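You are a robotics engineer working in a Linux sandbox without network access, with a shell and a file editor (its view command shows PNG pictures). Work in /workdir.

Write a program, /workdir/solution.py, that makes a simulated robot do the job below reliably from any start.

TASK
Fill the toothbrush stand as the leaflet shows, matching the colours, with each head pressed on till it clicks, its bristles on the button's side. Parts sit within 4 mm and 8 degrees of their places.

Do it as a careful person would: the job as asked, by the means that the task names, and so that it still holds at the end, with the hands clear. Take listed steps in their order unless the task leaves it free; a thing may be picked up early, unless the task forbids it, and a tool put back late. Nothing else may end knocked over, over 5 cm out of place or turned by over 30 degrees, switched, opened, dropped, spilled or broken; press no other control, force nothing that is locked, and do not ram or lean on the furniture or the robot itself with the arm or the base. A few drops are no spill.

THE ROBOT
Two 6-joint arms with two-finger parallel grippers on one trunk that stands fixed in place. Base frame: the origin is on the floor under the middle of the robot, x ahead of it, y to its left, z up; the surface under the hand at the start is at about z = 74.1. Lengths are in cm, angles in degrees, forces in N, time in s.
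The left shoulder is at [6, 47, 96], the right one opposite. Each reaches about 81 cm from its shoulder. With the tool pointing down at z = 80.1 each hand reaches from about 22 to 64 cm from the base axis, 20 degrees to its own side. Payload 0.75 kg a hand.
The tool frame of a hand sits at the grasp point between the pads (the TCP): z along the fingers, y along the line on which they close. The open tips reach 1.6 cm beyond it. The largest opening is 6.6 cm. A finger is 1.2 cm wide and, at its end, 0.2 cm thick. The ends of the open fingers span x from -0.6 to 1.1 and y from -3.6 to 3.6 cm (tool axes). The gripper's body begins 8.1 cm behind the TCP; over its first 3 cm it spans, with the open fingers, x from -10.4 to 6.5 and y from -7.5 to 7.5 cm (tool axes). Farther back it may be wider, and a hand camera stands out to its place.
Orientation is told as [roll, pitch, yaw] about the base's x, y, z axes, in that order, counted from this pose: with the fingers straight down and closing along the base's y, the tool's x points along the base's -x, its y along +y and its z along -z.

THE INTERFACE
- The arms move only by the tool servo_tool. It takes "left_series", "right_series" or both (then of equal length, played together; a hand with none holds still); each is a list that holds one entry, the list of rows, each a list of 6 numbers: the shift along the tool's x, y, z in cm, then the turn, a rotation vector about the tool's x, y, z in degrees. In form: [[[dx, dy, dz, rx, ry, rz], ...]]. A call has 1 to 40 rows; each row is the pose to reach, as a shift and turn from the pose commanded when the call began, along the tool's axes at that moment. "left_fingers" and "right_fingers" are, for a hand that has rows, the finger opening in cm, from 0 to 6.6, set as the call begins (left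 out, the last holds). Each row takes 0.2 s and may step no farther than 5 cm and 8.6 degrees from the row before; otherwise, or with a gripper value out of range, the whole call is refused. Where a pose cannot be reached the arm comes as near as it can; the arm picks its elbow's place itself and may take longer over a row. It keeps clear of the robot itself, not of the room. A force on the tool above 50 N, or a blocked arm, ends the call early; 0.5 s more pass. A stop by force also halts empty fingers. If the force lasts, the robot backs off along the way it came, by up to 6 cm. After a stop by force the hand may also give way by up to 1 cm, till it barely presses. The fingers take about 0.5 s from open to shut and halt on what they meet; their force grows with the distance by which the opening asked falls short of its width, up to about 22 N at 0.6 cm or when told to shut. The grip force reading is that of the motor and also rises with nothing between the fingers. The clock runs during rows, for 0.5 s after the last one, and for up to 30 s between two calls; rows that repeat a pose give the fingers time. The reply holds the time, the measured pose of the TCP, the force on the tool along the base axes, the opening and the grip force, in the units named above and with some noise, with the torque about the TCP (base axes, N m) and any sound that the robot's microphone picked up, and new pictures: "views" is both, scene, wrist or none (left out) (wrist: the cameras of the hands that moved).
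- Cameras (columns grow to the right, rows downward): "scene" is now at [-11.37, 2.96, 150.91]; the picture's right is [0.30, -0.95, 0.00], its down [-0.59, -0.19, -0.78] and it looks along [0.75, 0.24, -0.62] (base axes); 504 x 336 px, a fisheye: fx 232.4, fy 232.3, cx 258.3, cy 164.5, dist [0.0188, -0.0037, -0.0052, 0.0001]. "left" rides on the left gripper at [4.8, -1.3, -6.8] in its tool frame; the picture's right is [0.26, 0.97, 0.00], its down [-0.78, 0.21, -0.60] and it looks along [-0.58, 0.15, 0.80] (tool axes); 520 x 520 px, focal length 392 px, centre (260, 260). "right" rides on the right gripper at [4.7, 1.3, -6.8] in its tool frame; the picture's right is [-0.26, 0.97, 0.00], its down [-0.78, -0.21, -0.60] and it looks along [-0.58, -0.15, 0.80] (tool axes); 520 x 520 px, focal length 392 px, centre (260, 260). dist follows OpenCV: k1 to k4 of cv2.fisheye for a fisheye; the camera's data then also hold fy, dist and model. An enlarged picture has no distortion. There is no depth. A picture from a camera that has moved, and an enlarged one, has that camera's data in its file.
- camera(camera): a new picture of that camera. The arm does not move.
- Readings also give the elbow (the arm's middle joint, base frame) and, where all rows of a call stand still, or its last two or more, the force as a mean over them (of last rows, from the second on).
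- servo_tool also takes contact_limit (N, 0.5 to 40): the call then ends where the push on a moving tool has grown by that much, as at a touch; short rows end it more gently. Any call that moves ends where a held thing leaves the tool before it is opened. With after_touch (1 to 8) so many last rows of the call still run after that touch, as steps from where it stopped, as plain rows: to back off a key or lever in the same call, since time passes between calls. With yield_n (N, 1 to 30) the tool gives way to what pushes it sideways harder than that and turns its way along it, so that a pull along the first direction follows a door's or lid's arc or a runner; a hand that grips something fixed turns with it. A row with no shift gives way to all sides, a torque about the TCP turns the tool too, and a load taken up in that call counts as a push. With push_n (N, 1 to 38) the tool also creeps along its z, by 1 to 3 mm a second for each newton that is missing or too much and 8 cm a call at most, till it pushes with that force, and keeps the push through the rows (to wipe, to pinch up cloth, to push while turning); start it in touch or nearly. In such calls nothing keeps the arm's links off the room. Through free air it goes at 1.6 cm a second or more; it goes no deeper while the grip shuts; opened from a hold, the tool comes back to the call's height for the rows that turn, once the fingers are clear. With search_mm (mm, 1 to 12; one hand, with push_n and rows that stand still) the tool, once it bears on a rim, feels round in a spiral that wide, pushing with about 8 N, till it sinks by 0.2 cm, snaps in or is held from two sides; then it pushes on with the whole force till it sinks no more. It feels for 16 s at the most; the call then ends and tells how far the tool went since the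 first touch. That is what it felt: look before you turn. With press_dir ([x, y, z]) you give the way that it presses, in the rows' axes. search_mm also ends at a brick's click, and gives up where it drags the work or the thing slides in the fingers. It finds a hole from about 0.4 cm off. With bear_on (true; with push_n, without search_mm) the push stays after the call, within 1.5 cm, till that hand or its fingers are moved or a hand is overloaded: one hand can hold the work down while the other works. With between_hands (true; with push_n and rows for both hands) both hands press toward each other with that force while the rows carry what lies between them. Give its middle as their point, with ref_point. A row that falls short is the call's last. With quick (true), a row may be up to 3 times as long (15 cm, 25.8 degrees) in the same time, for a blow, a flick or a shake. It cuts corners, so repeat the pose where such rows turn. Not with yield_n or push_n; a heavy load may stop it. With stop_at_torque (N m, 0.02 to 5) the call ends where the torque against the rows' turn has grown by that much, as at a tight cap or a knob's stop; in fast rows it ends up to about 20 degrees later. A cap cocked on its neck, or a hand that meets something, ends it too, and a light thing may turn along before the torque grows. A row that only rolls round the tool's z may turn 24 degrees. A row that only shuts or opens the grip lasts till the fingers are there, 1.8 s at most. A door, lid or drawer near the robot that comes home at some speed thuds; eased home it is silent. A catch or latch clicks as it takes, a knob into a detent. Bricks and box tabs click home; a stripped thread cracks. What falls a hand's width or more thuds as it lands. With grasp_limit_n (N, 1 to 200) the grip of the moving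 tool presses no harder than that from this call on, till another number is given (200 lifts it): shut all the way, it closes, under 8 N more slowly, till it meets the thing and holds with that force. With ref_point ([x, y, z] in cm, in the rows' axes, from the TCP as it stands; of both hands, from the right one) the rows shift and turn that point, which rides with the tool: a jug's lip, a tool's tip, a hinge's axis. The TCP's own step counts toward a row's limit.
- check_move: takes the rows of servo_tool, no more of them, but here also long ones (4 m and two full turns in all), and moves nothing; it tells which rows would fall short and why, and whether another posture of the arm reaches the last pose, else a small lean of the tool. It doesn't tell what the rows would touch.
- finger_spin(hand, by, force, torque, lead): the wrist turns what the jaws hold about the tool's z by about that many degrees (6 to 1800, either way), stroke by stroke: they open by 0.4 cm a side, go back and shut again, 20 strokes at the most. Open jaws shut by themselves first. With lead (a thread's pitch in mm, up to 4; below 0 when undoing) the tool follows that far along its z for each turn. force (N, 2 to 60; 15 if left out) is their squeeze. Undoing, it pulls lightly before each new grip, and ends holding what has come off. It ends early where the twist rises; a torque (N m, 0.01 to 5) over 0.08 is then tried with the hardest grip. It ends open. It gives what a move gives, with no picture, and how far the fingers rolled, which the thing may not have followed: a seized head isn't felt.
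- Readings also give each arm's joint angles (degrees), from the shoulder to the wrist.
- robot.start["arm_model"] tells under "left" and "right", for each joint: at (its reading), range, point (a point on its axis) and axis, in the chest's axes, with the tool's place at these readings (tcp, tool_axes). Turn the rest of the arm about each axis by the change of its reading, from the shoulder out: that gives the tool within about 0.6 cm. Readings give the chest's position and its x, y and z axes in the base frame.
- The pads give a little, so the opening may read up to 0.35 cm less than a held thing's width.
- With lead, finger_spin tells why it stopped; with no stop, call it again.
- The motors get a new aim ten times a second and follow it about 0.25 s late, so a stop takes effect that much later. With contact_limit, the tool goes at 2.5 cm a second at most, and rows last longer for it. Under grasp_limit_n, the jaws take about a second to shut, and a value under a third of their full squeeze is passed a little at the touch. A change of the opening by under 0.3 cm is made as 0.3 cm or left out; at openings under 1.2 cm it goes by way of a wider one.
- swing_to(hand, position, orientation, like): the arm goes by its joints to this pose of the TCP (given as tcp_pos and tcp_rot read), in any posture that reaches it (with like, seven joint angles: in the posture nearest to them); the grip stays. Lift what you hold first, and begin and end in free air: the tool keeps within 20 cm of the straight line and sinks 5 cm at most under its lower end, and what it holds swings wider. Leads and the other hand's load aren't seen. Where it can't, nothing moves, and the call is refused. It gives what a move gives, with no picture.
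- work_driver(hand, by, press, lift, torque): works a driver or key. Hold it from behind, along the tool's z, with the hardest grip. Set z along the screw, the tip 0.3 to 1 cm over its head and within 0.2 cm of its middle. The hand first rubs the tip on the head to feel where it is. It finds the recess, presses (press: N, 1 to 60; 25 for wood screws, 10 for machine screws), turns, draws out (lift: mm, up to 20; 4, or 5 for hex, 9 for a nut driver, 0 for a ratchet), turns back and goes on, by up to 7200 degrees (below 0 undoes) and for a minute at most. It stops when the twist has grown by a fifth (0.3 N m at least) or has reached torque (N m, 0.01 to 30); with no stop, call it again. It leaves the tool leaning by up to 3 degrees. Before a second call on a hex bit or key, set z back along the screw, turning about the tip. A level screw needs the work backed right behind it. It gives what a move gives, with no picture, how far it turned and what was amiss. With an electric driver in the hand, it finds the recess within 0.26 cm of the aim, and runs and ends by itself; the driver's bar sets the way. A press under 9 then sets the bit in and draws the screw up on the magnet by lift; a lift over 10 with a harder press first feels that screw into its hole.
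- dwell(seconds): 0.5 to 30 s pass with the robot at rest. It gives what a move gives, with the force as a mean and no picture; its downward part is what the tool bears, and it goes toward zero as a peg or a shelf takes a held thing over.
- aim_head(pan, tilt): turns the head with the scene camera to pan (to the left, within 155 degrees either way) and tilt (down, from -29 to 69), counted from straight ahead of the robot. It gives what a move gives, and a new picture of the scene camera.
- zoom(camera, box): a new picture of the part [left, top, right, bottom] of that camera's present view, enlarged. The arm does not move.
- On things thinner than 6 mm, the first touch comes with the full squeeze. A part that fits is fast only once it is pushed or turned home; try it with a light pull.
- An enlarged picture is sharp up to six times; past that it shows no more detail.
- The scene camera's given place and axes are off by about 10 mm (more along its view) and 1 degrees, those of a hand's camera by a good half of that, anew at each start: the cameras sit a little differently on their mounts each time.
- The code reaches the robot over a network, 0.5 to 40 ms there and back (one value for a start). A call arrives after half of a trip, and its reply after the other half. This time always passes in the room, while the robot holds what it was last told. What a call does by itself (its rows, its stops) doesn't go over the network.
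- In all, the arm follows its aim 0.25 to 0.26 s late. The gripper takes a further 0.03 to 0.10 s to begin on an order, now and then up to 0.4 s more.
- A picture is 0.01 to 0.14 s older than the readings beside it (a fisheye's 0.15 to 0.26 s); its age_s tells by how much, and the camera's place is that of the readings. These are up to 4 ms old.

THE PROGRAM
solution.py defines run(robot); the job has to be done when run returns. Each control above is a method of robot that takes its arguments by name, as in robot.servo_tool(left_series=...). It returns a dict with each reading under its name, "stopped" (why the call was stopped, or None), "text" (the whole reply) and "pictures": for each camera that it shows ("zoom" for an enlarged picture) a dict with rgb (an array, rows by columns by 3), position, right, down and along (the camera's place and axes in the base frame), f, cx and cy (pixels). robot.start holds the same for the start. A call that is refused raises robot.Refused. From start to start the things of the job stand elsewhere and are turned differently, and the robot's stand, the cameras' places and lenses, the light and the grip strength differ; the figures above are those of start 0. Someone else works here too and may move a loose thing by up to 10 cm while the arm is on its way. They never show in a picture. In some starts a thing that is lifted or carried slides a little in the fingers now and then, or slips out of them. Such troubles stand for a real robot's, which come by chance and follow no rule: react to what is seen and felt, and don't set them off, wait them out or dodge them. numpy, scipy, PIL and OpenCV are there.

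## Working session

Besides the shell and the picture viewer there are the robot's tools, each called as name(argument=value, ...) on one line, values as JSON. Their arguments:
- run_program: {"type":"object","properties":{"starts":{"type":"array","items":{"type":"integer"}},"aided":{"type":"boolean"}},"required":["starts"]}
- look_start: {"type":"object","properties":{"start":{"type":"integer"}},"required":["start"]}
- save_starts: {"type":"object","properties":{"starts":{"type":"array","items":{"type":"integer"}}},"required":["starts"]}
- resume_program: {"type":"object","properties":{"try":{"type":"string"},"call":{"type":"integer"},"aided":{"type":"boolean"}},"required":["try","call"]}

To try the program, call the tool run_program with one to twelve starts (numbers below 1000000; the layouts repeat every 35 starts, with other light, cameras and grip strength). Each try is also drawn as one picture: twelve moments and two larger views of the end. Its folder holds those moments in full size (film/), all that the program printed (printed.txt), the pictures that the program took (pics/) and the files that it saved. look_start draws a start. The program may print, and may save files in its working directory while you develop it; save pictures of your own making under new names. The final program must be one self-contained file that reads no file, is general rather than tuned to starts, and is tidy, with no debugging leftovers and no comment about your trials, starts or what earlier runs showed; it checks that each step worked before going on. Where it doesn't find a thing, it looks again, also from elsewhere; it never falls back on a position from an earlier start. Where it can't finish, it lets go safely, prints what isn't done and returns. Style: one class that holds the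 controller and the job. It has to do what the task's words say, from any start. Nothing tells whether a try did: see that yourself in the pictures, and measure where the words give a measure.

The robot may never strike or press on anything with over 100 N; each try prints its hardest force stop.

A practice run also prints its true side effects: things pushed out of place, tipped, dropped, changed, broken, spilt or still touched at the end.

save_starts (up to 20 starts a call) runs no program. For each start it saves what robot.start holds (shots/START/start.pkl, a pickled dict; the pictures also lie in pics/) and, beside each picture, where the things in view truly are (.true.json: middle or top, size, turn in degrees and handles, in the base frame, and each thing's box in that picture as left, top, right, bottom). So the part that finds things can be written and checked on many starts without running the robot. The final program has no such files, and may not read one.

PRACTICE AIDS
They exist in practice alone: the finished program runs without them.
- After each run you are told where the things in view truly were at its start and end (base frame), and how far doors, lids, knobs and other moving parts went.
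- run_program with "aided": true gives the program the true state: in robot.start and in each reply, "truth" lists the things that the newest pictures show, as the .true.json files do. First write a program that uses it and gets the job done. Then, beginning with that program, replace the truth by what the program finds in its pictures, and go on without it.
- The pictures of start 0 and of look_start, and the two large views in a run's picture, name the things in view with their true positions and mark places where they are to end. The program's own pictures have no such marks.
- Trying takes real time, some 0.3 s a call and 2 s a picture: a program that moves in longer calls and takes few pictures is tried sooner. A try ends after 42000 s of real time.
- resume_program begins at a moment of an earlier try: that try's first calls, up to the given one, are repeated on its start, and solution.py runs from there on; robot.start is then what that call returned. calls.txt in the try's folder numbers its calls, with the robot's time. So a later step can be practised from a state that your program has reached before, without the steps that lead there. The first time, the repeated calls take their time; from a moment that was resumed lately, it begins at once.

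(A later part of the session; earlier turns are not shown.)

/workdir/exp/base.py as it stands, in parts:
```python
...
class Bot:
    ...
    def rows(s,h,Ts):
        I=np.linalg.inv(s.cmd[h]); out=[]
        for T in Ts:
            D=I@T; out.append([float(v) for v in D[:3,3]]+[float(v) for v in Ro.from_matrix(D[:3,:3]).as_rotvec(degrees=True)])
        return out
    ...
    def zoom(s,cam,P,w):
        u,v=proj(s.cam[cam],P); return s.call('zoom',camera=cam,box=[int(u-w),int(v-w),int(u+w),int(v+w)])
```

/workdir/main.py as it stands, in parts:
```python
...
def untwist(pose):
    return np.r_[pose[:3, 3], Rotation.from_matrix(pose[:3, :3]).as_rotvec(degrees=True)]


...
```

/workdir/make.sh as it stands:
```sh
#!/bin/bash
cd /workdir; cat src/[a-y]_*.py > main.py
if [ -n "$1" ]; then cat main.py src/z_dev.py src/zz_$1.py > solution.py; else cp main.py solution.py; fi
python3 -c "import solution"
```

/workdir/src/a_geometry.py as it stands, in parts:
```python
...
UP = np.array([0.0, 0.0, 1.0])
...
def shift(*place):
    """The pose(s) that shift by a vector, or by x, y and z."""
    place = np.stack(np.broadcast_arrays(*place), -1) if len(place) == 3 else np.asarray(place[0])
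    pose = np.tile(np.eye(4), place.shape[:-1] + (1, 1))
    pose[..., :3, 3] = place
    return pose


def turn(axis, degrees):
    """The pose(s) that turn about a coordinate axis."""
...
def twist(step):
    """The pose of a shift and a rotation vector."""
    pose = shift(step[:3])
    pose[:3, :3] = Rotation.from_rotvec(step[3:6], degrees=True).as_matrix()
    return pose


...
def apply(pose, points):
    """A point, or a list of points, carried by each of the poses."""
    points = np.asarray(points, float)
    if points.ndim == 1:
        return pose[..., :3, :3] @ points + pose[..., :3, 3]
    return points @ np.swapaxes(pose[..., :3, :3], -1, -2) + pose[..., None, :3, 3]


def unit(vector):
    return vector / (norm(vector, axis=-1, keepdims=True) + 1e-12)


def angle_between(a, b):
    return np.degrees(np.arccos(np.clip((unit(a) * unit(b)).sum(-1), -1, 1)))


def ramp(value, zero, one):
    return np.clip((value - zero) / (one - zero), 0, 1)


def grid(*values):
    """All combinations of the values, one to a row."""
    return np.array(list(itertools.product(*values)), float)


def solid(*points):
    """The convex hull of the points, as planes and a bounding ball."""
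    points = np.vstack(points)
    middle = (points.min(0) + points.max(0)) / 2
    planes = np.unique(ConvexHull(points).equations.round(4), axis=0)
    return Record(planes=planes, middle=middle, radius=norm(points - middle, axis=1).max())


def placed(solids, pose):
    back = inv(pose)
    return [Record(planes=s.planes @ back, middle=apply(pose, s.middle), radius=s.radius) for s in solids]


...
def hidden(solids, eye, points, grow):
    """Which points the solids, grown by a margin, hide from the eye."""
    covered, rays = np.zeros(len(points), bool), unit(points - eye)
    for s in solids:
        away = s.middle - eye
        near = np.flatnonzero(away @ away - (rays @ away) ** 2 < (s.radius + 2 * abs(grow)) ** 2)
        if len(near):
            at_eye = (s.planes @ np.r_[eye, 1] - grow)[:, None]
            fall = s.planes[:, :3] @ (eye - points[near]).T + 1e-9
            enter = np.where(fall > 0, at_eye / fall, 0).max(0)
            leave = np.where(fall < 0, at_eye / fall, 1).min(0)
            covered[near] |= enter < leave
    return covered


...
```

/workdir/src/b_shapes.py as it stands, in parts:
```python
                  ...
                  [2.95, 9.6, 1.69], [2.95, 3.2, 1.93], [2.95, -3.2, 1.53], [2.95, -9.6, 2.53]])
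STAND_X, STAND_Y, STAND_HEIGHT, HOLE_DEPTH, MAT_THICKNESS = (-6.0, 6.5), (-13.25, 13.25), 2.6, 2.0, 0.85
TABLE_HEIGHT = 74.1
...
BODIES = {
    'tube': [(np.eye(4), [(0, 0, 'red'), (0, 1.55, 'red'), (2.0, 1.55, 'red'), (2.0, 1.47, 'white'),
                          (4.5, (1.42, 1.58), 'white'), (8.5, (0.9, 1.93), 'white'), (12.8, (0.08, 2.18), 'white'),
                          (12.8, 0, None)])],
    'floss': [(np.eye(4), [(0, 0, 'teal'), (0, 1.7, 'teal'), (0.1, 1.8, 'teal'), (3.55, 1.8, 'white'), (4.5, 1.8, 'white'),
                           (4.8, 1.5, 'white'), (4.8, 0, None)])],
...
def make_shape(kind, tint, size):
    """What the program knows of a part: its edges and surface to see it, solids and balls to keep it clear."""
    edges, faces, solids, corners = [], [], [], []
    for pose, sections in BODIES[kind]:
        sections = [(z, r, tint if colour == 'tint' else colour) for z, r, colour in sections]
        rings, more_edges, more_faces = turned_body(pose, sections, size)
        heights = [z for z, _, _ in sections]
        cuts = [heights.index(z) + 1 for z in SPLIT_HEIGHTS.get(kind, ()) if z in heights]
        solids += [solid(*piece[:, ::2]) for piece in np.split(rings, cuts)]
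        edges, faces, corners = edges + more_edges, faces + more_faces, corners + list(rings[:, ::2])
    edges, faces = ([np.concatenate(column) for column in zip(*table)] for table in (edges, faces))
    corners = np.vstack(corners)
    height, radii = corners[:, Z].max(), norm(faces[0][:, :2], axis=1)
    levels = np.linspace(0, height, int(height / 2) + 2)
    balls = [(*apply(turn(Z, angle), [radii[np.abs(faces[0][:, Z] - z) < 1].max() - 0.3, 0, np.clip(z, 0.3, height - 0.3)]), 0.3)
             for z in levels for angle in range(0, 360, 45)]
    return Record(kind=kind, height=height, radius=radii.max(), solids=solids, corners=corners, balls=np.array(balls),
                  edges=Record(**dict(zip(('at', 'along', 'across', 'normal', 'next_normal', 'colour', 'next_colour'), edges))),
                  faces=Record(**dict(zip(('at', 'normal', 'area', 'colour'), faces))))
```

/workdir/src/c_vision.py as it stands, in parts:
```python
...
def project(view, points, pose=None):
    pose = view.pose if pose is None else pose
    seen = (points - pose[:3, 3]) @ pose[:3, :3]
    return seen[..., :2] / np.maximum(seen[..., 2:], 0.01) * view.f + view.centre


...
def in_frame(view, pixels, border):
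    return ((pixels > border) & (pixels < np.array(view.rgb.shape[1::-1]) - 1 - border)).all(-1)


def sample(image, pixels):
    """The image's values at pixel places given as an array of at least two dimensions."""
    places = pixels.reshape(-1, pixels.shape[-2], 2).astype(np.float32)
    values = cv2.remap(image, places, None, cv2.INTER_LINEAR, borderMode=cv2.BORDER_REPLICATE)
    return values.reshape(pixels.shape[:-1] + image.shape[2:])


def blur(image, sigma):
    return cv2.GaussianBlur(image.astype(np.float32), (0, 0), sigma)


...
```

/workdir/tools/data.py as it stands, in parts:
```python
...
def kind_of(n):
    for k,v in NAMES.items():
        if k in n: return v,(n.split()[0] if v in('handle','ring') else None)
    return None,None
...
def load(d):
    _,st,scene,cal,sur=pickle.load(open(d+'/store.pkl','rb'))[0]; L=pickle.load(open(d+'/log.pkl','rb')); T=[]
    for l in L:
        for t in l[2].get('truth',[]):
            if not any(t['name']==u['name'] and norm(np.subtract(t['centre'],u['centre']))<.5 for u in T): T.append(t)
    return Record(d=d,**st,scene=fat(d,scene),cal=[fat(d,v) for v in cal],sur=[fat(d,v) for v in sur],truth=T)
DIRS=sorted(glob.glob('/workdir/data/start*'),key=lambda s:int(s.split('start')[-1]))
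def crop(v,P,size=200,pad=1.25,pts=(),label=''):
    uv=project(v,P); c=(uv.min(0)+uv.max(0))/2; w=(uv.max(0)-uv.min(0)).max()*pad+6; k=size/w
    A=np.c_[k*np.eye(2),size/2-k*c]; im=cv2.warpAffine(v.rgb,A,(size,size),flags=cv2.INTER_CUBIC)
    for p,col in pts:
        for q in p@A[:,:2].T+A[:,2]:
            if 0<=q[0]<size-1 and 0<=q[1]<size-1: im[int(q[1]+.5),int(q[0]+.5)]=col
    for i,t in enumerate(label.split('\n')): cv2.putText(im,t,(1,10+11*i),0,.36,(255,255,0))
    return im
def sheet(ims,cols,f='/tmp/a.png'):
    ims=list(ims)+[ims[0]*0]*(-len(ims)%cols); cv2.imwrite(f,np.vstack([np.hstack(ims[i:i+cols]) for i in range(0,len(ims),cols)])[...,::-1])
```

```bash
cd /workdir && python3 - <<'EOF'
import sys; sys.path.insert(0,'/workdir/tools')
from data import *
for d in DIRS[:12]:
    D=load(d); print([t for t in D.truth if kind_of(t['name'])[0] is None], D.stand[:3,3], untwist(D.stand)[5].round(1), round(D.size,3))
EOF
sed -i 's/truth=T)/truth=[t for t in T if kind_of(t["name"])[0]])/' tools/data.py; python3 /tmp/t.py
```

```text
[{'name': 'toothbrush stand', 'centre': [43.7, 0.0, 76.3], 'size': [26.7, 12.6, 2.7], 'yaw': -96.0, 'tilt': 0, 'foot_top_z': [74.9, 77.7]}] [44.16  0.34 77.64] -5.4 1.012
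[] [ 47.36 -12.51  76.63] -6.2 1.025
[{'name': 'black work board', 'centre': [45.2, -7.8, 74.7], 'size': [72.0, 20.7, 2.0], 'yaw': -82.0, 'tilt': 0, 'foot_top_z': [73.6, 75.7]}] [48.77 -6.87 77.26] 8.1 1.047
[] [48.71 -9.8  77.29] 11.0 0.97
[] [48.28 -5.5  76.7 ] -5.6 1.037
[{'name': 'black work board', 'centre': [43.1, -8.0, 74.6], 'size': [74.5, 21.9, 1.9], 'yaw': -99.0, 'tilt': 0, 'foot_top_z': [73.6, 75.6]}, {'name': 'toothbrush stand', 'centre': [46.5, -8.5, 75.8], 'size': [27.6, 13.0, 2.8], 'yaw': -99.0, 'tilt': 0, 'foot_top_z': [74.4, 77.3]}] [46.39 -8.54 77.27] -9.2 1.041
[] [48.9  10.1  77.36] 12.1 0.962
[] [ 43.7  -18.06  78.02] -12.7 1.041
[] [46.73  1.09 77.57] 2.1 1.078
[{'name': 'toothbrush stand', 'centre': [49.4, 7.5, 75.7], 'size': [25.9, 12.2, 2.6], 'yaw': -76.0, 'tilt': 0, 'foot_top_z': [74.3, 77.0]}, {'name': 'black work board', 'centre': [46.1, 6.6, 74.5], 'size': [72.7, 21.8, 2.0], 'yaw': -76.0, 'tilt': 0, 'foot_top_z': [73.5, 75.5]}] [49.2   7.05 76.99] 13.9 0.976
[] [46.4  -3.51 77.97] -3.0 0.995
[] [48.84  9.28 76.54] 14.5 0.928
/start0 20 [44.16  0.34 77.64] top-mat 2.71 [1.13 1.   0.88] [1.14 1.01 0.86] [1.1  1.07 0.83] [('tooth mug', 12), ('blue marker ', 40)]
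/start1 18 [ 47.36 -12.51  76.63] top-mat 2.66 [1.09 1.07 0.84] [1.13 1.03 0.84] [1.1  1.06 0.84] [('brush head c', 90)]
/start2 19 [48.77 -6.87 77.26] top-mat 2.64 [1.05 1.04 0.91] [1.16 1.   0.84] [1.14 1.02 0.84] [('tooth mug', 14)]
/start3 17 [48.71 -9.8  77.29] top-mat 2.67 [1.08 1.03 0.89] [1.07 1.05 0.87] [1.09 1.08 0.83] []
/start4 18 [48.28 -5.5  76.7 ] top-mat 2.61 [1.03 1.02 0.95] [1.16 0.98 0.86] [1.01 1.05 0.94] []
/start5 18 [46.39 -8.54 77.27] top-mat 2.76 [1.16 1.02 0.83] [1.09 1.07 0.84] [1.16 0.97 0.86] [('brush head c', 90)]
/start6 19 [48.9  10.1  77.36] top-mat 2.56 [1.02 1.02 0.96] [1.11 1.05 0.84] [1.04 1.04 0.92] [('dental floss', 90)]
/start7 20 [ 43.7  -18.06  78.02] top-mat 2.61 [1.12 1.03 0.84] [1.09 1.   0.9 ] [1.13 1.04 0.84] []
/start8 20 [46.73  1.09 77.57] top-mat 2.66 [1.06 1.05 0.89] [1.08 1.02 0.9 ] [1.05 1.04 0.91] []
/start9 20 [49.2   7.05 76.99] top-mat 2.75 [1.05 1.06 0.9 ] [1.12 1.01 0.87] [1.09 0.98 0.93] [('brush head c', 90)]
start10 19 [46.4  -3.51 77.97] top-mat 2.68 [1.16 0.98 0.86] [1.1  1.02 0.88] [1.13 1.01 0.86] []
start11 19 [48.84  9.28 76.54] top-mat 2.74 [1.12 1.05 0.82] [1.14 1.01 0.85] [1.07 1.07 0.85] [('brush head c', 90)]
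   white hue [-311. -163. -142. -132.   27.] sat [0.02 0.04 0.08 0.12 0.29] val [ 70. 147. 259.]
    blue hue [-148. -142. -140. -137. -129.] sat [0.08 0.34 0.48 0.54 0.62] val [ 39.  84. 202.]
   clear hue [-286. -164. -151. -146. -134.] sat [0.03 0.08 0.11 0.14 0.2 ] val [ 76. 143. 227.]
    pink hue [-123.  -39.  -27.  -18.    5.] sat [0.04 0.2  0.32 0.36 0.45] val [ 44. 124. 228.]
   green hue [ 63. 116. 123. 133. 213.] sat [0.04 0.2  0.37 0.43 0.5 ] val [ 35.  85. 179.]
  yellow hue [-39.  44.  48.  50. 183.] sat [0.04 0.32 0.58 0.7  0.8 ] val [ 43.  99. 222.]
     red hue [-85.   1.   8.  14.  46.] sat [0.05 0.23 0.53 0.63 0.7 ] val [ 47.  86. 170.]
    teal hue [124. 167. 176. 183. 193.] sat [0.07 0.31 0.41 0.51 0.63] val [ 42.  66. 135.]
  purple hue [-120. -103.  -99.  -95.  -30.] sat [0.03 0.22 0.37 0.42 0.45] val [ 51. 125. 219.]
 bristle hue [-201. -158. -153. -147.  -83.] sat [0.04 0.13 0.22 0.28 0.33] val [ 68. 160. 267.]
     mat hue [-161. -140. -134. -126.  -98.] sat [0.03 0.05 0.06 0.08 0.25] val [ 48.  79. 107.]
   table hue [-106.  -20.   45.   65.  141.] sat [0.   0.02 0.05 0.08 0.15] val [ 98. 187. 221.]
  orange hue [13. 22. 24. 26. 30.] sat [0.21 0.58 0.65 0.7  0.78] val [ 42. 104. 213.]
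```

View /tmp/a.png

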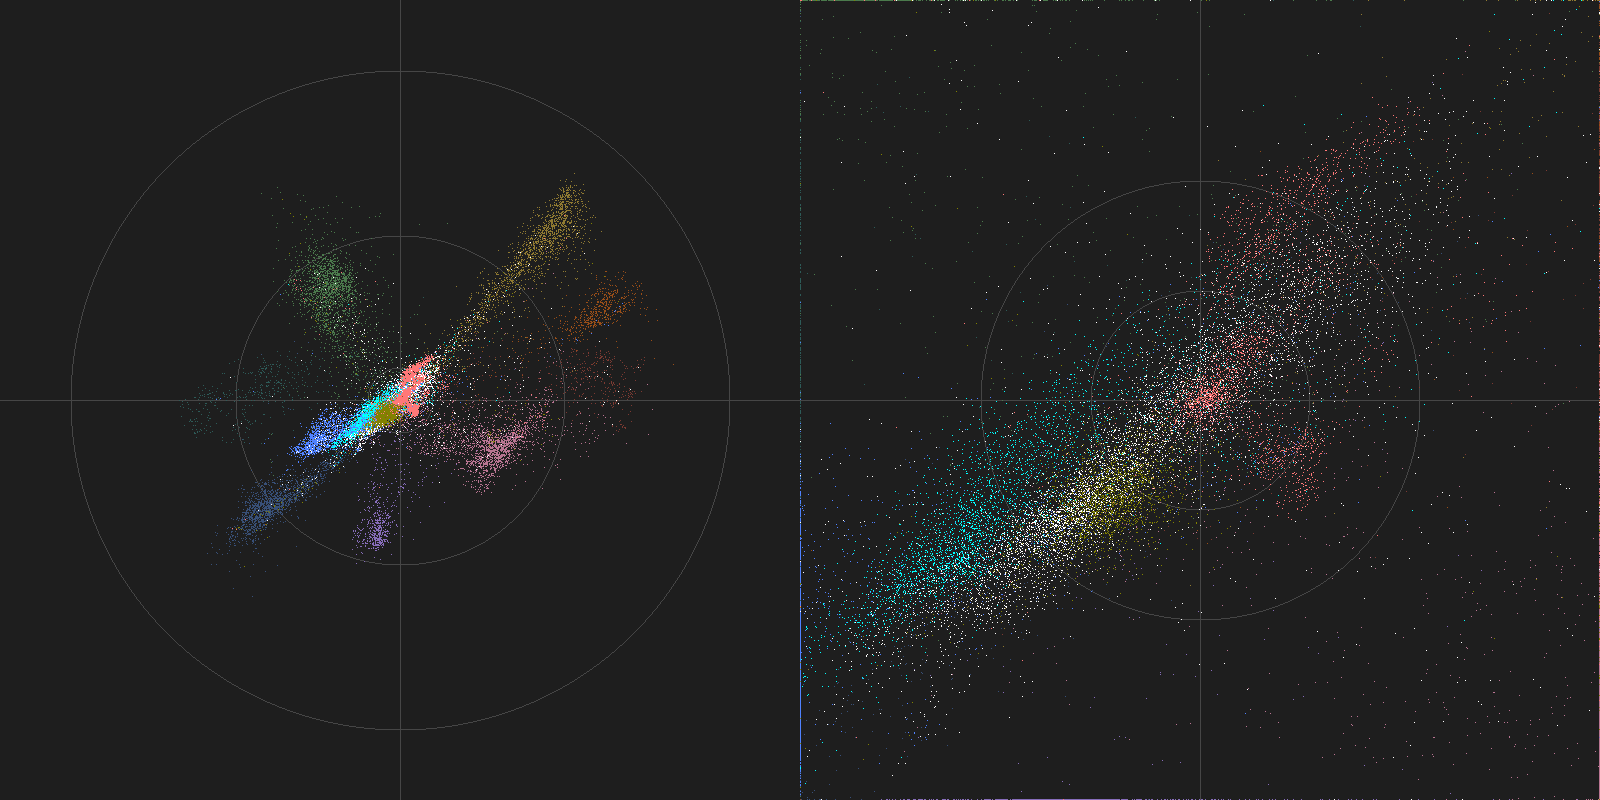

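```bash
cd /workdir && cat >> src/c_vision.py <<'EOF'


# Hue, its half-range and the saturation from which a colour counts, with the stand's top as white.
HUES = {'red': (4, 11, 0.42), 'orange': (24, 8, 0.5), 'yellow': (48, 9, 0.45), 'green': (122, 16, 0.25),
        'teal': (176, 14, 0.27), 'blue': (-140, 12, 0.38), 'purple': (-98, 14, 0.25), 'pink': (-25, 17, 0.22)}


def likeness(rgb, colour):
    """How well white-balanced pixels match a colour, from 0 to 1."""
    red, green, blue = np.moveaxis(rgb, -1, 0)
    value = np.maximum(np.maximum(red, green), blue) + 8
    a, b = (red - (green + blue) / 2) / value, 0.866 * (green - blue) / value
    saturation, cyan, cool = np.hypot(a, b), 0.707 * (b - a), -0.707 * (a + b)
    if colour in HUES:
        hue, spread, least = HUES[colour]
        off = np.abs((np.degrees(np.arctan2(b, a)) - hue + 180) % 360 - 180)
        return ramp(off, 1.9 * spread, spread) * ramp(saturation, 0.55 * least, least)
    if colour == 'bristle':
        return ramp(cyan, 0.015, 0.045) * ramp(cool, -0.03, 0.08) * ramp(saturation, 0.5, 0.4)
    pale = ramp(saturation, 0.33, 0.22) * ramp(value, 40, 75)
    return pale * ramp(cyan, 0.003, 0.022) * ramp(cool, -0.06, 0.01) if colour == 'clear' else pale


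def likenesses(rgb, colours):
    """The same for rows of pixels that each have their own colour."""
    match = np.zeros(rgb.shape[:-1])
    for colour in np.unique(colours):
        match[colours == colour] = likeness(rgb[colours == colour], colour)
    return match


def exposed(shape, pose, view, points, blockers):
    """Which points of a part the part itself leaves in sight, and which of these the view shows."""
    eye, world = view.pose[:3, 3], apply(pose, points)
    bare = ~hidden(shape.solids, apply(inv(pose), eye), points, -0.03)
    return bare, bare & in_frame(view, project(view, world), 3) & ~hidden(blockers + view.robot, eye, world, 0.12)


def outline(shape, pose, view, blockers):
    """The contours and colour seams that a part shows in a view, each with the colour on its inner side."""
    edges, axes = shape.edges, pose[:3, :3].T
    toward = apply(inv(pose), view.pose[:3, 3]) - edges.at
    facing, next_facing = ((normal * toward).sum(1) > 0 for normal in (edges.normal, edges.next_normal))
    contour = (facing != next_facing) & edges.convex
    i = np.flatnonzero(contour | (facing & next_facing & edges.seam))
    bare, shown = exposed(shape, pose, view, edges.at[i], blockers)
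    i = i[shown]
    points = apply(pose, edges.at[i])
    pixels = project(view, points)
    tangent = project(view, points + edges.along[i] @ axes) - pixels
    outward = np.where(contour[i, None], edges.normal[i] + edges.next_normal[i], edges.across[i]) @ axes
    normal = unit(tangent[:, ::-1] * (1, -1))
    normal *= np.sign(((project(view, points + 0.05 * outward) - pixels) * normal).sum(1))[:, None]
    return Record(points=points, pixels=pixels, normal=normal, weight=np.minimum(norm(tangent, axis=1) / 3, 1),
                  colour=np.where(facing[i], edges.colour[i], edges.next_colour[i]), share=len(i) / max(bare.sum(), 1))


def edge_marks(view, line, scale, reach):
    """The likeliest edges across an outline within reach: their offsets in cm and their merits."""
    step = max(1.0, 0.04 * scale)
    count = int(reach * scale / step) + 5
    places = line.pixels[:, None] + np.arange(-count, count + 1)[:, None] * step * line.normal[:, None]
    aside = 1.3 * step * line.normal[:, None, ::-1] * (1, -1)
    left, middle, right = (sample(view.colours, places + k * aside) for k in (-1, 0, 1))
    rgb = (left + middle + right) / 3

    def contrast(a, b):
        change = np.log((a + 15) / (b + 15))
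        return norm(change - 0.6 * change.mean(-1, keepdims=True), axis=-1) * 1.45

    strength, skew = contrast(rgb[:, 2:], rgb[:, :-2]), contrast(left, right)[:, 2:-2]
    before, peak, after = strength[:, :-2], strength[:, 1:-1], strength[:, 2:]
    match, vivid = likenesses(rgb, line.colour), np.isin(line.colour, list(HUES))[:, None]
    inner, outer = match[:, :-4], match[:, 4:]
    merit = (peak > before) * (peak >= after) * peak ** 2 / (peak ** 2 + 0.05 * peak + 0.04 ** 2 + skew ** 2)
    merit *= np.where(vivid, (0.2 + 0.8 * inner) * (1 - 0.6 * outer), (0.4 + 0.6 * inner) * (1 - 0.15 * outer))
    offset = (np.arange(2 - count, count - 1) + np.clip((before - after) / (before - 2 * peak + after - 1e-6) / 2, -1, 1))
    best = np.argsort(-merit, axis=1)[:, :5]
    return np.take_along_axis(offset, best, 1) * step / scale, np.take_along_axis(merit, best, 1)


def gather_marks(shape, pose, pivot, views, blockers, reach):
    """The edge marks of all views, with how the outline follows a twist about the pivot and a shift of each view."""
    columns, shares = [], []
    for n, view in enumerate(views):
        line = outline(shape, pose, view, blockers)
        shares.append(line.share)
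        if len(line.points) < 4:
            continue
        scale = view.f / np.median((line.points - view.pose[:3, 3]) @ view.pose[:3, 2])
        slope = np.c_[line.normal, ((view.centre - line.pixels) / view.f * line.normal).sum(1)] @ view.pose[:3, :3].T
        follow = np.zeros((len(slope), 6 + 2 * len(views)))
        follow[:, :3], follow[:, 6 + 2 * n:8 + 2 * n] = slope @ pose[:3, :3], line.normal
        follow[:, 3:6] = np.radians(np.cross(line.points - apply(pose, pivot), slope) @ pose[:3, :3])
        columns.append((follow, *edge_marks(view, line, scale, reach), line.weight, np.full(len(slope), np.hypot(0.6 / scale, 0.035))))
    if not columns:
        return None
    marks = zip(('follow', 'offset', 'merit', 'weight', 'noise'), map(np.concatenate, zip(*columns)))
    return Record(**dict(marks), seen=sum(shares))


def colour_match(shape, pose, views, blockers):
    """The share of a part's surface in sight that has the colour it should."""
    faces, matched, total = shape.faces, 0, 1e-9
    for view in views:
        facing = (unit(apply(inv(pose), view.pose[:3, 3]) - faces.at) * faces.normal).sum(1)
        i = np.flatnonzero(facing > 0.4)
        i = i[::len(i) // 120 + 1]
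        i = i[exposed(shape, pose, view, faces.at[i], blockers)[1]]
        if len(i):
            rgb = sample(view.colours, project(view, apply(pose, faces.at[i])))
            weight = faces.area[i] * facing[i] * np.where(np.isin(faces.colour[i], [*HUES, 'bristle']), 4, 1)
            matched, total = matched + weight @ likenesses(rgb, faces.colour[i]), total + weight.sum()
    return matched / total


def fit_part(shape, guess, views, blockers, spread, pivot=None):
    """The pose near the guess in which a part's outline best meets the edges in the views.

    spread tells how far off the guess may be, along and about the part's axes at the pivot.
    The result has the pose, how well edges and colours agree (0 to 1), how many whole outlines
    were in sight, and what doubt is left (as spread).
    """
    pivot = UP * shape.height / 2 if pivot is None else pivot
    distances = [norm(view.pose[:3, 3] - guess[:3, 3]) for view in views]
    spread = np.r_[spread, np.repeat(0.015 + 0.0007 * np.array(distances), 2)]
    lever = max(norm(shape.corners - pivot, axis=1).max() * spread[3:5].max(), shape.radius * spread[5])
    reach = min(2 * np.hypot(spread[:3].max(), np.radians(lever)), 2.2)
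    pose, random = guess, np.random.default_rng(0)
    for scope, tries in ((reach, 400), (max(reach / 2.5, 0.25), 40), (0.2, 1)):
        marks = gather_marks(shape, pose, pivot, views, blockers, scope)
        if marks is None:
            return Record(pose=guess, edges=0.0, colours=0.0, seen=0.0, doubt=spread[:6])
        so_far = np.r_[untwist(shift(-pivot) @ inv(guess) @ pose @ shift(pivot)), np.zeros(2 * len(views))]

        def agreement(steps, slack):
            misses = marks.offset - (steps @ marks.follow.T)[..., None]
            merit = marks.merit * np.exp(-0.5 * (misses / np.hypot(marks.noise, slack)[:, None]) ** 2)
            return misses, merit, merit.max(2) @ marks.weight - 0.7 * (((steps + so_far) / spread) ** 2).sum(1)

        steps = random.normal(0, spread * min(scope / reach, 1), (tries, len(spread)))
        steps[0] = steps[:, 6:] = 0
        steps = steps[np.argsort(-agreement(steps, scope / 6)[2])[:12]]
        for slack in scope * np.array([0.2, 0.15, 0.1, 0.07, 0.04, 0, 0]):
            misses, merit, _ = agreement(steps, slack)
            pull = merit ** 3 + 1e-30
            weighted = (0.4 * merit.max(2) * marks.weight / (marks.noise ** 2 + slack ** 2))[:, None] * marks.follow.T
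            stiffness = weighted @ marks.follow + np.diag(spread ** -2)
            force = weighted @ ((pull * misses).sum(2) / pull.sum(2))[..., None] - ((steps + so_far) / spread ** 2)[..., None]
            steps = steps + np.linalg.solve(stiffness, force)[..., 0]
        _, merit, score = agreement(steps, 0)
        best = score.argmax()
        pose = pose @ shift(pivot) @ twist(steps[best]) @ shift(-pivot)
    return Record(pose=pose, edges=merit[best].max(1) @ marks.weight / marks.weight.sum(), seen=marks.seen,
                  colours=colour_match(shape, pose, views, blockers), doubt=np.sqrt(np.diag(inv(stiffness[best])))[:6])
EOF
python3 - <<'EOF'
p='src/b_shapes.py'; s=open(p).read()
a=s.index("    edges, faces = ([np.concatenate(column)")
s=s[:a]+'''    edges = joined(edges, 'at', 'along', 'across', 'normal', 'next_normal', 'colour', 'next_colour')
    edges.convex = ((edges.next_normal - edges.normal) * edges.across).sum(1) > 0
    edges.seam = edges.colour != edges.next_colour
    faces, corners = joined(faces, 'at', 'normal', 'area', 'colour'), np.vstack(corners)
    height, radii = corners[:, Z].max(), norm(faces.at[:, :2], axis=1)
    balls = [(*apply(turn(Z, angle), [radii[np.abs(faces.at[:, Z] - z) < 1].max() - 0.3, 0, z]), 0.3)
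             for z in np.linspace(0.3, height - 0.3, int(height / 2) + 2) for angle in range(0, 360, 45)]
    return Record(kind=kind, height=height, radius=radii.max(), edges=edges, faces=faces, corners=corners,
                  solids=solids, balls=np.array(balls))
'''
s=s.replace("(-13.25, 13.25), 2.6,","(-13.25, 13.25), 2.68,")
open(p,'w').write(s)
p='src/a_geometry.py'; s=open(p).read()
s=s.replace('''def solid(*points):''','''def joined(rows, *names):
    """A record of named arrays, each put together from one column of the rows."""
    return Record(**{name: np.concatenate(column) for name, column in zip(names, zip(*rows))})


def solid(*points):''')
s=s.replace('''    covered, rays = np.zeros(len(points), bool), unit(points - eye)
    for s in solids:
        away = s.middle - eye
        near = np.flatnonzero(away @ away - (rays @ away) ** 2 < (s.radius + 2 * abs(grow)) ** 2)
        if len(near):
            at_eye = (s.planes @ np.r_[eye, 1] - grow)[:, None]
            fall = s.planes[:, :3] @ (eye - points[near]).T + 1e-9
            enter = np.where(fall > 0, at_eye / fall, 0).max(0)
            leave = np.where(fall < 0, at_eye / fall, 1).min(0)
            covered[near] |= enter < leave
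    return covered''','''    covered, away = np.zeros(len(points), bool), np.array([s.middle for s in solids]).reshape(-1, 3) - eye
    radii = np.array([s.radius + 2 * abs(grow) for s in solids])
    in_line = (away @ unit(points - eye).T) ** 2 > ((away ** 2).sum(1) - radii ** 2)[:, None]
    for n in np.flatnonzero(in_line.any(1)):
        at_eye = (solids[n].planes @ np.r_[eye, 1] - grow)[:, None]
        fall = solids[n].planes[:, :3] @ (eye - points[in_line[n]]).T + 1e-9
        covered[in_line[n]] |= np.where(fall > 0, at_eye / fall, 0).max(0) < np.where(fall < 0, at_eye / fall, 1).min(0)
    return covered''')
open(p,'w').write(s)
p='src/c_vision.py'; s=open(p).read()
s=s.replace('''    if not columns:
        return None
    marks = zip(('follow', 'offset', 'merit', 'weight', 'noise'), map(np.concatenate, zip(*columns)))
    return Record(**dict(marks), seen=sum(shares))
''','''    return joined(columns, 'follow', 'offset', 'merit', 'weight', 'noise', 'share') if columns else None
''').replace("np.full(len(slope), np.hypot(0.6 / scale, 0.035))))","\n                        np.full(len(slope), np.hypot(0.6 / scale, 0.035)), [line.share]))").replace("line.weight, \n","line.weight,\n").replace("        shares.append(line.share)\n","").replace("columns, shares = [], []","columns = []").replace("seen=marks.seen","seen=marks.share.sum()")
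open(p,'w').write(s)
EOF
cat >> tools/data.py <<'EOF'
def prep(D):
    top=apply(D.stand,D.size*grid([0],np.linspace(-12,12,13),[0])); D.white={}
    for a in (None,'left','right'):
        c=np.vstack([sample(v.rgb,project(v,top)[None])[0] for v in [D.scene]+D.cal if v.arm==a]).astype(float); D.white[a]=np.median(c/c.mean(1,keepdims=True),0).astype(np.float32)
    D.views=[D.scene]+D.cal+D.sur
    for v in D.views: v.colours=blur(v.rgb,.6)/D.white[v.arm]
    D.block=placed([solid(D.size*grid(STAND_X,STAND_Y,(-2.6,0)))],D.stand); return D
EOF
./make.sh collect; cat > /tmp/t.py <<'EOF'
import sys; sys.path.insert(0,'/workdir/tools')
from data import *
out={}
for d in DIRS:
    D=prep(load(d)); P=[]; t0=time.time()
    for t in D.truth:
        k,tint=kind_of(t['name']); sh=make_shape(k,tint,D.size)
        if t['tilt']<20: P.append((sh,shift(*t['centre'][:2],t['foot_top_z'][0])@turn(Z,t['yaw']+90),t))
    R=[]
    for sh,T,t in P:
        bl=[s for a,b,_ in P if b is not T for s in placed(a.solids,b)]+D.block
        V=sorted(D.views[1:],key=lambda v:-outline(sh,T,v,bl).share/norm(v.pose[:3,3]-T[:3,3]))[:5]+[D.scene]
        f=fit_part(sh,T,V,bl,[.4,.4,.3,5,5,10]); R.append((t,f,[v.n for v in V]))
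    A=np.array([t['centre'] for t,f,_ in R]); B=np.array([apply(f.pose,UP*sh.height/2) for (t,f,_),(sh,_,_) in zip(R,P)])
    x=least_squares(lambda x:(apply(twist(x),A-A.mean(0))+A.mean(0)-B).ravel(),np.zeros(6),loss='cauchy',f_scale=.05); e=x.fun.reshape(-1,3)
    print(d[-7:],'%.1fs'%(time.time()-t0),x.x,[(t['name'][:14],ee) for (t,f,_),ee in zip(R,e) if norm(ee)>.25])
    out[d]=[(t,f,n,ee) for (t,f,n),ee in zip(R,e)]
pickle.dump(out,open('/workdir/data/fits.pkl','wb'))
for k in BODIES:
    r=[x for v in out.values() for x in v if kind_of(x[0]['name'])[0]==k and x[0]['tilt']==0]
    q=lambda a:np.percentile(a,[0,50,100])
    print('%7s'%k,'err',np.mean([x[3] for x in r],0),np.std([x[3] for x in r],0),'tilt',q([angle_between(x[1].pose[:3,2],UP) for x in r]),'yaw',q([(untwist(x[1].pose)[5]-x[0]['yaw']-90+180)%360-180 for x in r]),'edge',q([x[1].edges for x in r]),'col',q([x[1].colours for x in r]))
EOF
python3 /tmp/t.py
```

```text
/start0 1.6s [ 0.49  0.25  0.06  0.   -0.01  0.31] [('sand timer', array([-0.07, -0.24,  0.03])), ('tooth mug', array([0.04, 0.52, 0.25]))]
/start1 1.3s [-0.33  0.01  0.1   0.02  0.07  0.34] []
/start2 1.5s [ 0.36  0.43 -0.02 -0.01  0.03  0.4 ] [('pink toothbrus', array([ 0.21,  0.03, -0.26])), ('tooth mug', array([-0.12,  0.08,  0.33]))]
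/start3 1.2s [ 0.06 -0.17  0.08  0.04 -0.23  0.18] [('tooth mug', array([-0.03, -0.14,  0.32]))]
/start4 1.4s [ 0.79 -0.03  0.01 -0.01 -0.04 -0.06] []
/start5 1.3s [-0.04 -0.01  0.13 -0.08 -0.06  0.03] []
/start6 1.3s [-0.38  0.57 -0.07 -0.04  0.01  0.78] []
/start7 1.5s [ 0.01 -0.39  0.04 -0.03 -0.04 -0.15] []
/start8 1.6s [ 0.26 -0.31  0.02  0.04 -0.28 -0.52] [('brush head cov', array([-0.  ,  0.21, -0.19])), ('sand timer', array([-0.04, -0.12,  0.25]))]
/start9 1.5s [-0.17 -0.4   0.04  0.08 -0.17 -0.64] []
start10 1.4s [-0.1   0.16  0.13 -0.09 -0.07  0.2 ] [('sand timer', array([-0.22, -0.24,  0.33]))]
start11 1.4s [ 0.19 -0.1   0.1  -0.06 -0.06  0.09] []
   tube err [-0.03 -0.03 -0.12] [0.06 0.07 0.07] tilt [0.28 1.21 2.86] yaw [-4.24 -0.64  3.74] edge [0.41 0.52 0.54] col [0.81 0.96 0.98]
  floss err [ 0.    0.04 -0.02] [0.03 0.05 0.06] tilt [1.54 2.48 6.08] yaw [-3.98  0.33  4.23] edge [0.32 0.45 0.56] col [0.83 0.92 0.99]
  timer err [-0.03 -0.08  0.08] [0.07 0.08 0.1 ] tilt [0.11 0.74 1.57] yaw [-2.03 -0.14  2.32] edge [0.58 0.63 0.72] col [0.85 0.95 0.98]
    mug err [ 0.01  0.03 -0.  ] [0.06 0.07 0.12] tilt [0.38 0.77 3.  ] yaw [-11.07  -2.99   7.67] edge [0.39 0.44 0.46] col [0.91 0.94 0.98]
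 handle err [ 0.04 -0.   -0.02] [0.05 0.06 0.08] tilt [0.05 0.27 1.29] yaw [-4.64 -0.14  8.27] edge [0.38 0.53 0.62] col [0.72 0.97 1.  ]
   ring err [-0. -0. -0.] [0.03 0.04 0.05] tilt [0.28 1.81 3.6 ] yaw [-1.45  0.05  2.4 ] edge [0.49 0.63 0.71] col [0.66 0.94 1.  ]
   head err [-0.09  0.01  0.02] [0.04 0.04 0.05] tilt [0.12 0.46 1.02] yaw [-3.81  0.24  4.8 ] edge [0.43 0.53 0.68] col [0.88 0.99 1.  ]
  cover err [ 0.01  0.01 -0.02] [0.03 0.06 0.06] tilt [0.06 0.7  1.49] yaw [-8.31  0.37 11.45] edge [0.41 0.51 0.7 ] col [0.72 0.93 0.99]
```

```bash
cd /workdir && python3 - <<'EOF'
p='src/c_vision.py'; s=open(p).read()
a=s.index("    def contrast(a, b):"); b=s.index("    merit *= np.where(vivid")
s=s[:a]+'''    def contrast(change):
        return 1.45 * norm(change - 0.6 * change.mean(-1, keepdims=True), axis=-1)

    light = rgb ** POWER
    rise = contrast(light[:, 2:] - light[:, :-2])
    before, peak, after = rise[:, :-2], rise[:, 1:-1], rise[:, 2:]
    strength = contrast(np.log((rgb[:, 3:-1] + 15) / (rgb[:, 1:-3] + 15)))
    skew = contrast(np.log((left + 15) / (right + 15)))[:, 2:-2]
    match, vivid = likenesses(rgb, line.colour), np.isin(line.colour, list(HUES))[:, None]
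    inner, outer = match[:, :-4], match[:, 4:]
    merit = (peak > before) * (peak >= after) * strength ** 2 / (strength ** 2 + 0.05 * strength + 0.04 ** 2 + skew ** 2)
'''+s[b:]
open(p,'w').write(s)
EOF
./make.sh collect; for p in 1 1.6 2.2; do sed "s/^out={}/import main; main.POWER=$p; out={}/" /tmp/t.py > /tmp/t2.py; python3 /tmp/t2.py | tail -8 | cut -c1-150; done
```

```text
   tube err [-0.04 -0.03 -0.11] [0.05 0.04 0.09] tilt [0.15 0.51 1.89] yaw [-5.14 -1.57  2.26] edge [0.4  0.51 0.58] col [0.83 0.95 0.98]
  floss err [ 0.01  0.03 -0.02] [0.03 0.03 0.06] tilt [0.19 0.66 1.33] yaw [-5.2  -0.89  4.15] edge [0.36 0.49 0.64] col [0.82 0.88 0.99]
  timer err [-0.02 -0.05  0.07] [0.05 0.05 0.11] tilt [0.18 0.53 0.85] yaw [-2.14  0.23  2.67] edge [0.61 0.66 0.75] col [0.85 0.94 0.98]
    mug err [-0.    0.02  0.04] [0.03 0.03 0.08] tilt [0.09 0.25 0.88] yaw [-4.84 -1.88  1.99] edge [0.5  0.57 0.67] col [0.9  0.94 0.98]
 handle err [ 0.05  0.   -0.06] [0.05 0.05 0.08] tilt [0.02 0.19 0.52] yaw [-5.59 -0.83  5.82] edge [0.39 0.58 0.68] col [0.76 0.98 1.  ]
   ring err [ 0.   -0.    0.02] [0.03 0.04 0.03] tilt [0.08 1.15 4.1 ] yaw [-1.49 -0.07  1.91] edge [0.42 0.59 0.69] col [0.65 0.93 1.  ]
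   head err [-0.09  0.01  0.02] [0.04 0.04 0.03] tilt [0.13 0.43 0.71] yaw [-3.79 -0.12  4.37] edge [0.44 0.56 0.69] col [0.88 0.99 1.  ]
  cover err [ 0.01  0.01 -0.02] [0.04 0.06 0.07] tilt [0.03 0.69 1.48] yaw [-12.53   0.23  11.01] edge [0.42 0.53 0.71] col [0.72 0.94 0.99]
   tube err [-0.04 -0.02 -0.12] [0.05 0.06 0.11] tilt [0.08 0.3  1.74] yaw [-6.14 -1.39  1.96] edge [0.39 0.49 0.58] col [0.82 0.94 0.98]
  floss err [ 0.    0.03 -0.03] [0.03 0.03 0.07] tilt [0.03 0.33 1.04] yaw [-3.51 -0.05  2.38] edge [0.34 0.49 0.65] col [0.83 0.9  0.99]
  timer err [-0.01 -0.04  0.06] [0.04 0.04 0.11] tilt [0.26 0.44 0.66] yaw [-0.78 -0.16  0.96] edge [0.6  0.67 0.76] col [0.84 0.93 0.97]
    mug err [0.   0.   0.04] [0.03 0.04 0.07] tilt [0.07 0.14 0.56] yaw [-3.11 -0.07  0.33] edge [0.51 0.59 0.69] col [0.91 0.94 0.97]
 handle err [ 0.05  0.01 -0.08] [0.06 0.05 0.09] tilt [0.04 0.29 0.86] yaw [-6.23 -1.36  7.68] edge [0.39 0.57 0.64] col [0.77 0.97 0.99]
   ring err [0.   0.   0.03] [0.03 0.04 0.03] tilt [0.28 1.38 3.96] yaw [-1.8   0.    1.39] edge [0.38 0.57 0.68] col [0.65 0.93 1.  ]
   head err [-0.1   0.01  0.01] [0.04 0.04 0.03] tilt [0.1  0.41 0.82] yaw [-4.47 -0.44  3.73] edge [0.44 0.55 0.68] col [0.89 0.99 1.  ]
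  cover err [ 0.01  0.01 -0.02] [0.04 0.06 0.08] tilt [0.05 0.78 1.55] yaw [-16.41   0.14  12.23] edge [0.42 0.52 0.67] col [0.72 0.93 0.99]
   tube err [-0.03 -0.03 -0.15] [0.05 0.06 0.18] tilt [0.04 0.43 2.18] yaw [-6.23 -1.2   1.88] edge [0.38 0.48 0.54] col [0.82 0.93 0.96]
  floss err [ 0.01  0.04 -0.05] [0.04 0.04 0.08] tilt [0.11 0.6  1.27] yaw [-2.18  0.81  2.8 ] edge [0.32 0.47 0.65] col [0.82 0.89 0.99]
  timer err [-0.01 -0.02  0.04] [0.03 0.03 0.1 ] tilt [0.16 0.4  0.7 ] yaw [-0.92 -0.19  3.44] edge [0.57 0.65 0.75] col [0.83 0.92 0.97]
    mug err [ 0.01 -0.01  0.03] [0.04 0.06 0.07] tilt [0.09 0.19 0.45] yaw [-5.79  0.6   3.22] edge [0.48 0.56 0.66] col [0.9  0.93 0.97]
 handle err [ 0.06  0.01 -0.09] [0.06 0.06 0.1 ] tilt [0.04 0.36 1.09] yaw [-8.24 -1.4   8.55] edge [0.39 0.53 0.6 ] col [0.76 0.97 1.  ]
   ring err [0.01 0.   0.04] [0.03 0.04 0.04] tilt [0.05 1.19 3.79] yaw [-1.68 -0.07  1.22] edge [0.33 0.53 0.67] col [0.65 0.93 1.  ]
   head err [-0.1   0.01  0.01] [0.04 0.04 0.03] tilt [0.12 0.45 1.01] yaw [-4.68 -0.79  2.86] edge [0.43 0.52 0.65] col [0.89 0.99 1.  ]
  cover err [ 0.01  0.01 -0.01] [0.05 0.06 0.08] tilt [0.06 0.87 1.93] yaw [-13.01   0.23  11.45] edge [0.39 0.48 0.64] col [0.71 0.93 0.99]
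```

```bash
cd /workdir && sed -i 's/rgb \*\* POWER/rgb ** 1.5/' src/c_vision.py && ./make.sh collect && cat > tools/close.py <<'EOF'
import sys; sys.path.insert(0,'/workdir/tools')
from data import *
SH=pickle.load(open('runs/011_start0/sh.pkl','rb')); fs=sorted(glob.glob('runs/011_start0/pics/*zoom.png')); V=[]
for (K,P,sz),f in zip(SH,fs):
    c=json.load(open(f[:-3]+'json')); rgb=cv2.imread(f)[...,::-1].copy()
    V.append(Record(rgb=rgb,f=c['f'],centre=np.array([c['cx'],c['cy']])-.5,pose=twist(untwist(K)),robot=[],colours=blur(rgb,.6)/np.float32([1.13,1.02,.85])))
ims=[]
for k,tint,p,yaw,vs in [('handle','pink',[48.6,16,74.9],-6,[0,1]),('timer',0,[59.4,36.9,74.1],0,[2]),('head',0,[35.6,22.5,74.9],-6,[3]),('tube',0,[33.8,39.2,74.1],79,[4,6]),('cover',0,[35.4,33.7,74.9],0,[5]),('head',0,[31.3,-20.3,74.9],-6,[7]),('floss',0,[27.4,-33.7,74.9],0,[8])]:
    sh=make_shape(k,tint,1.012); f=fit_part(sh,shift(p)@turn(Z,yaw),[V[i] for i in vs],[],[.3,.3,.2,.5,.5,2])
    for i in vs: ims.append(crop(V[i],apply(f.pose,sh.corners[sh.corners[:,2]>(9 if i==1 else -1)]),520,1.05,[(outline(sh,f.pose,V[i],[]).pixels+o,(0,255,0)) for o in (0,.4)],'%.2f %s'%(f.edges,f.pose[:3,3])))
sheet(ims,3)
EOF
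python3 tools/close.py
```

```text
(no output)
```

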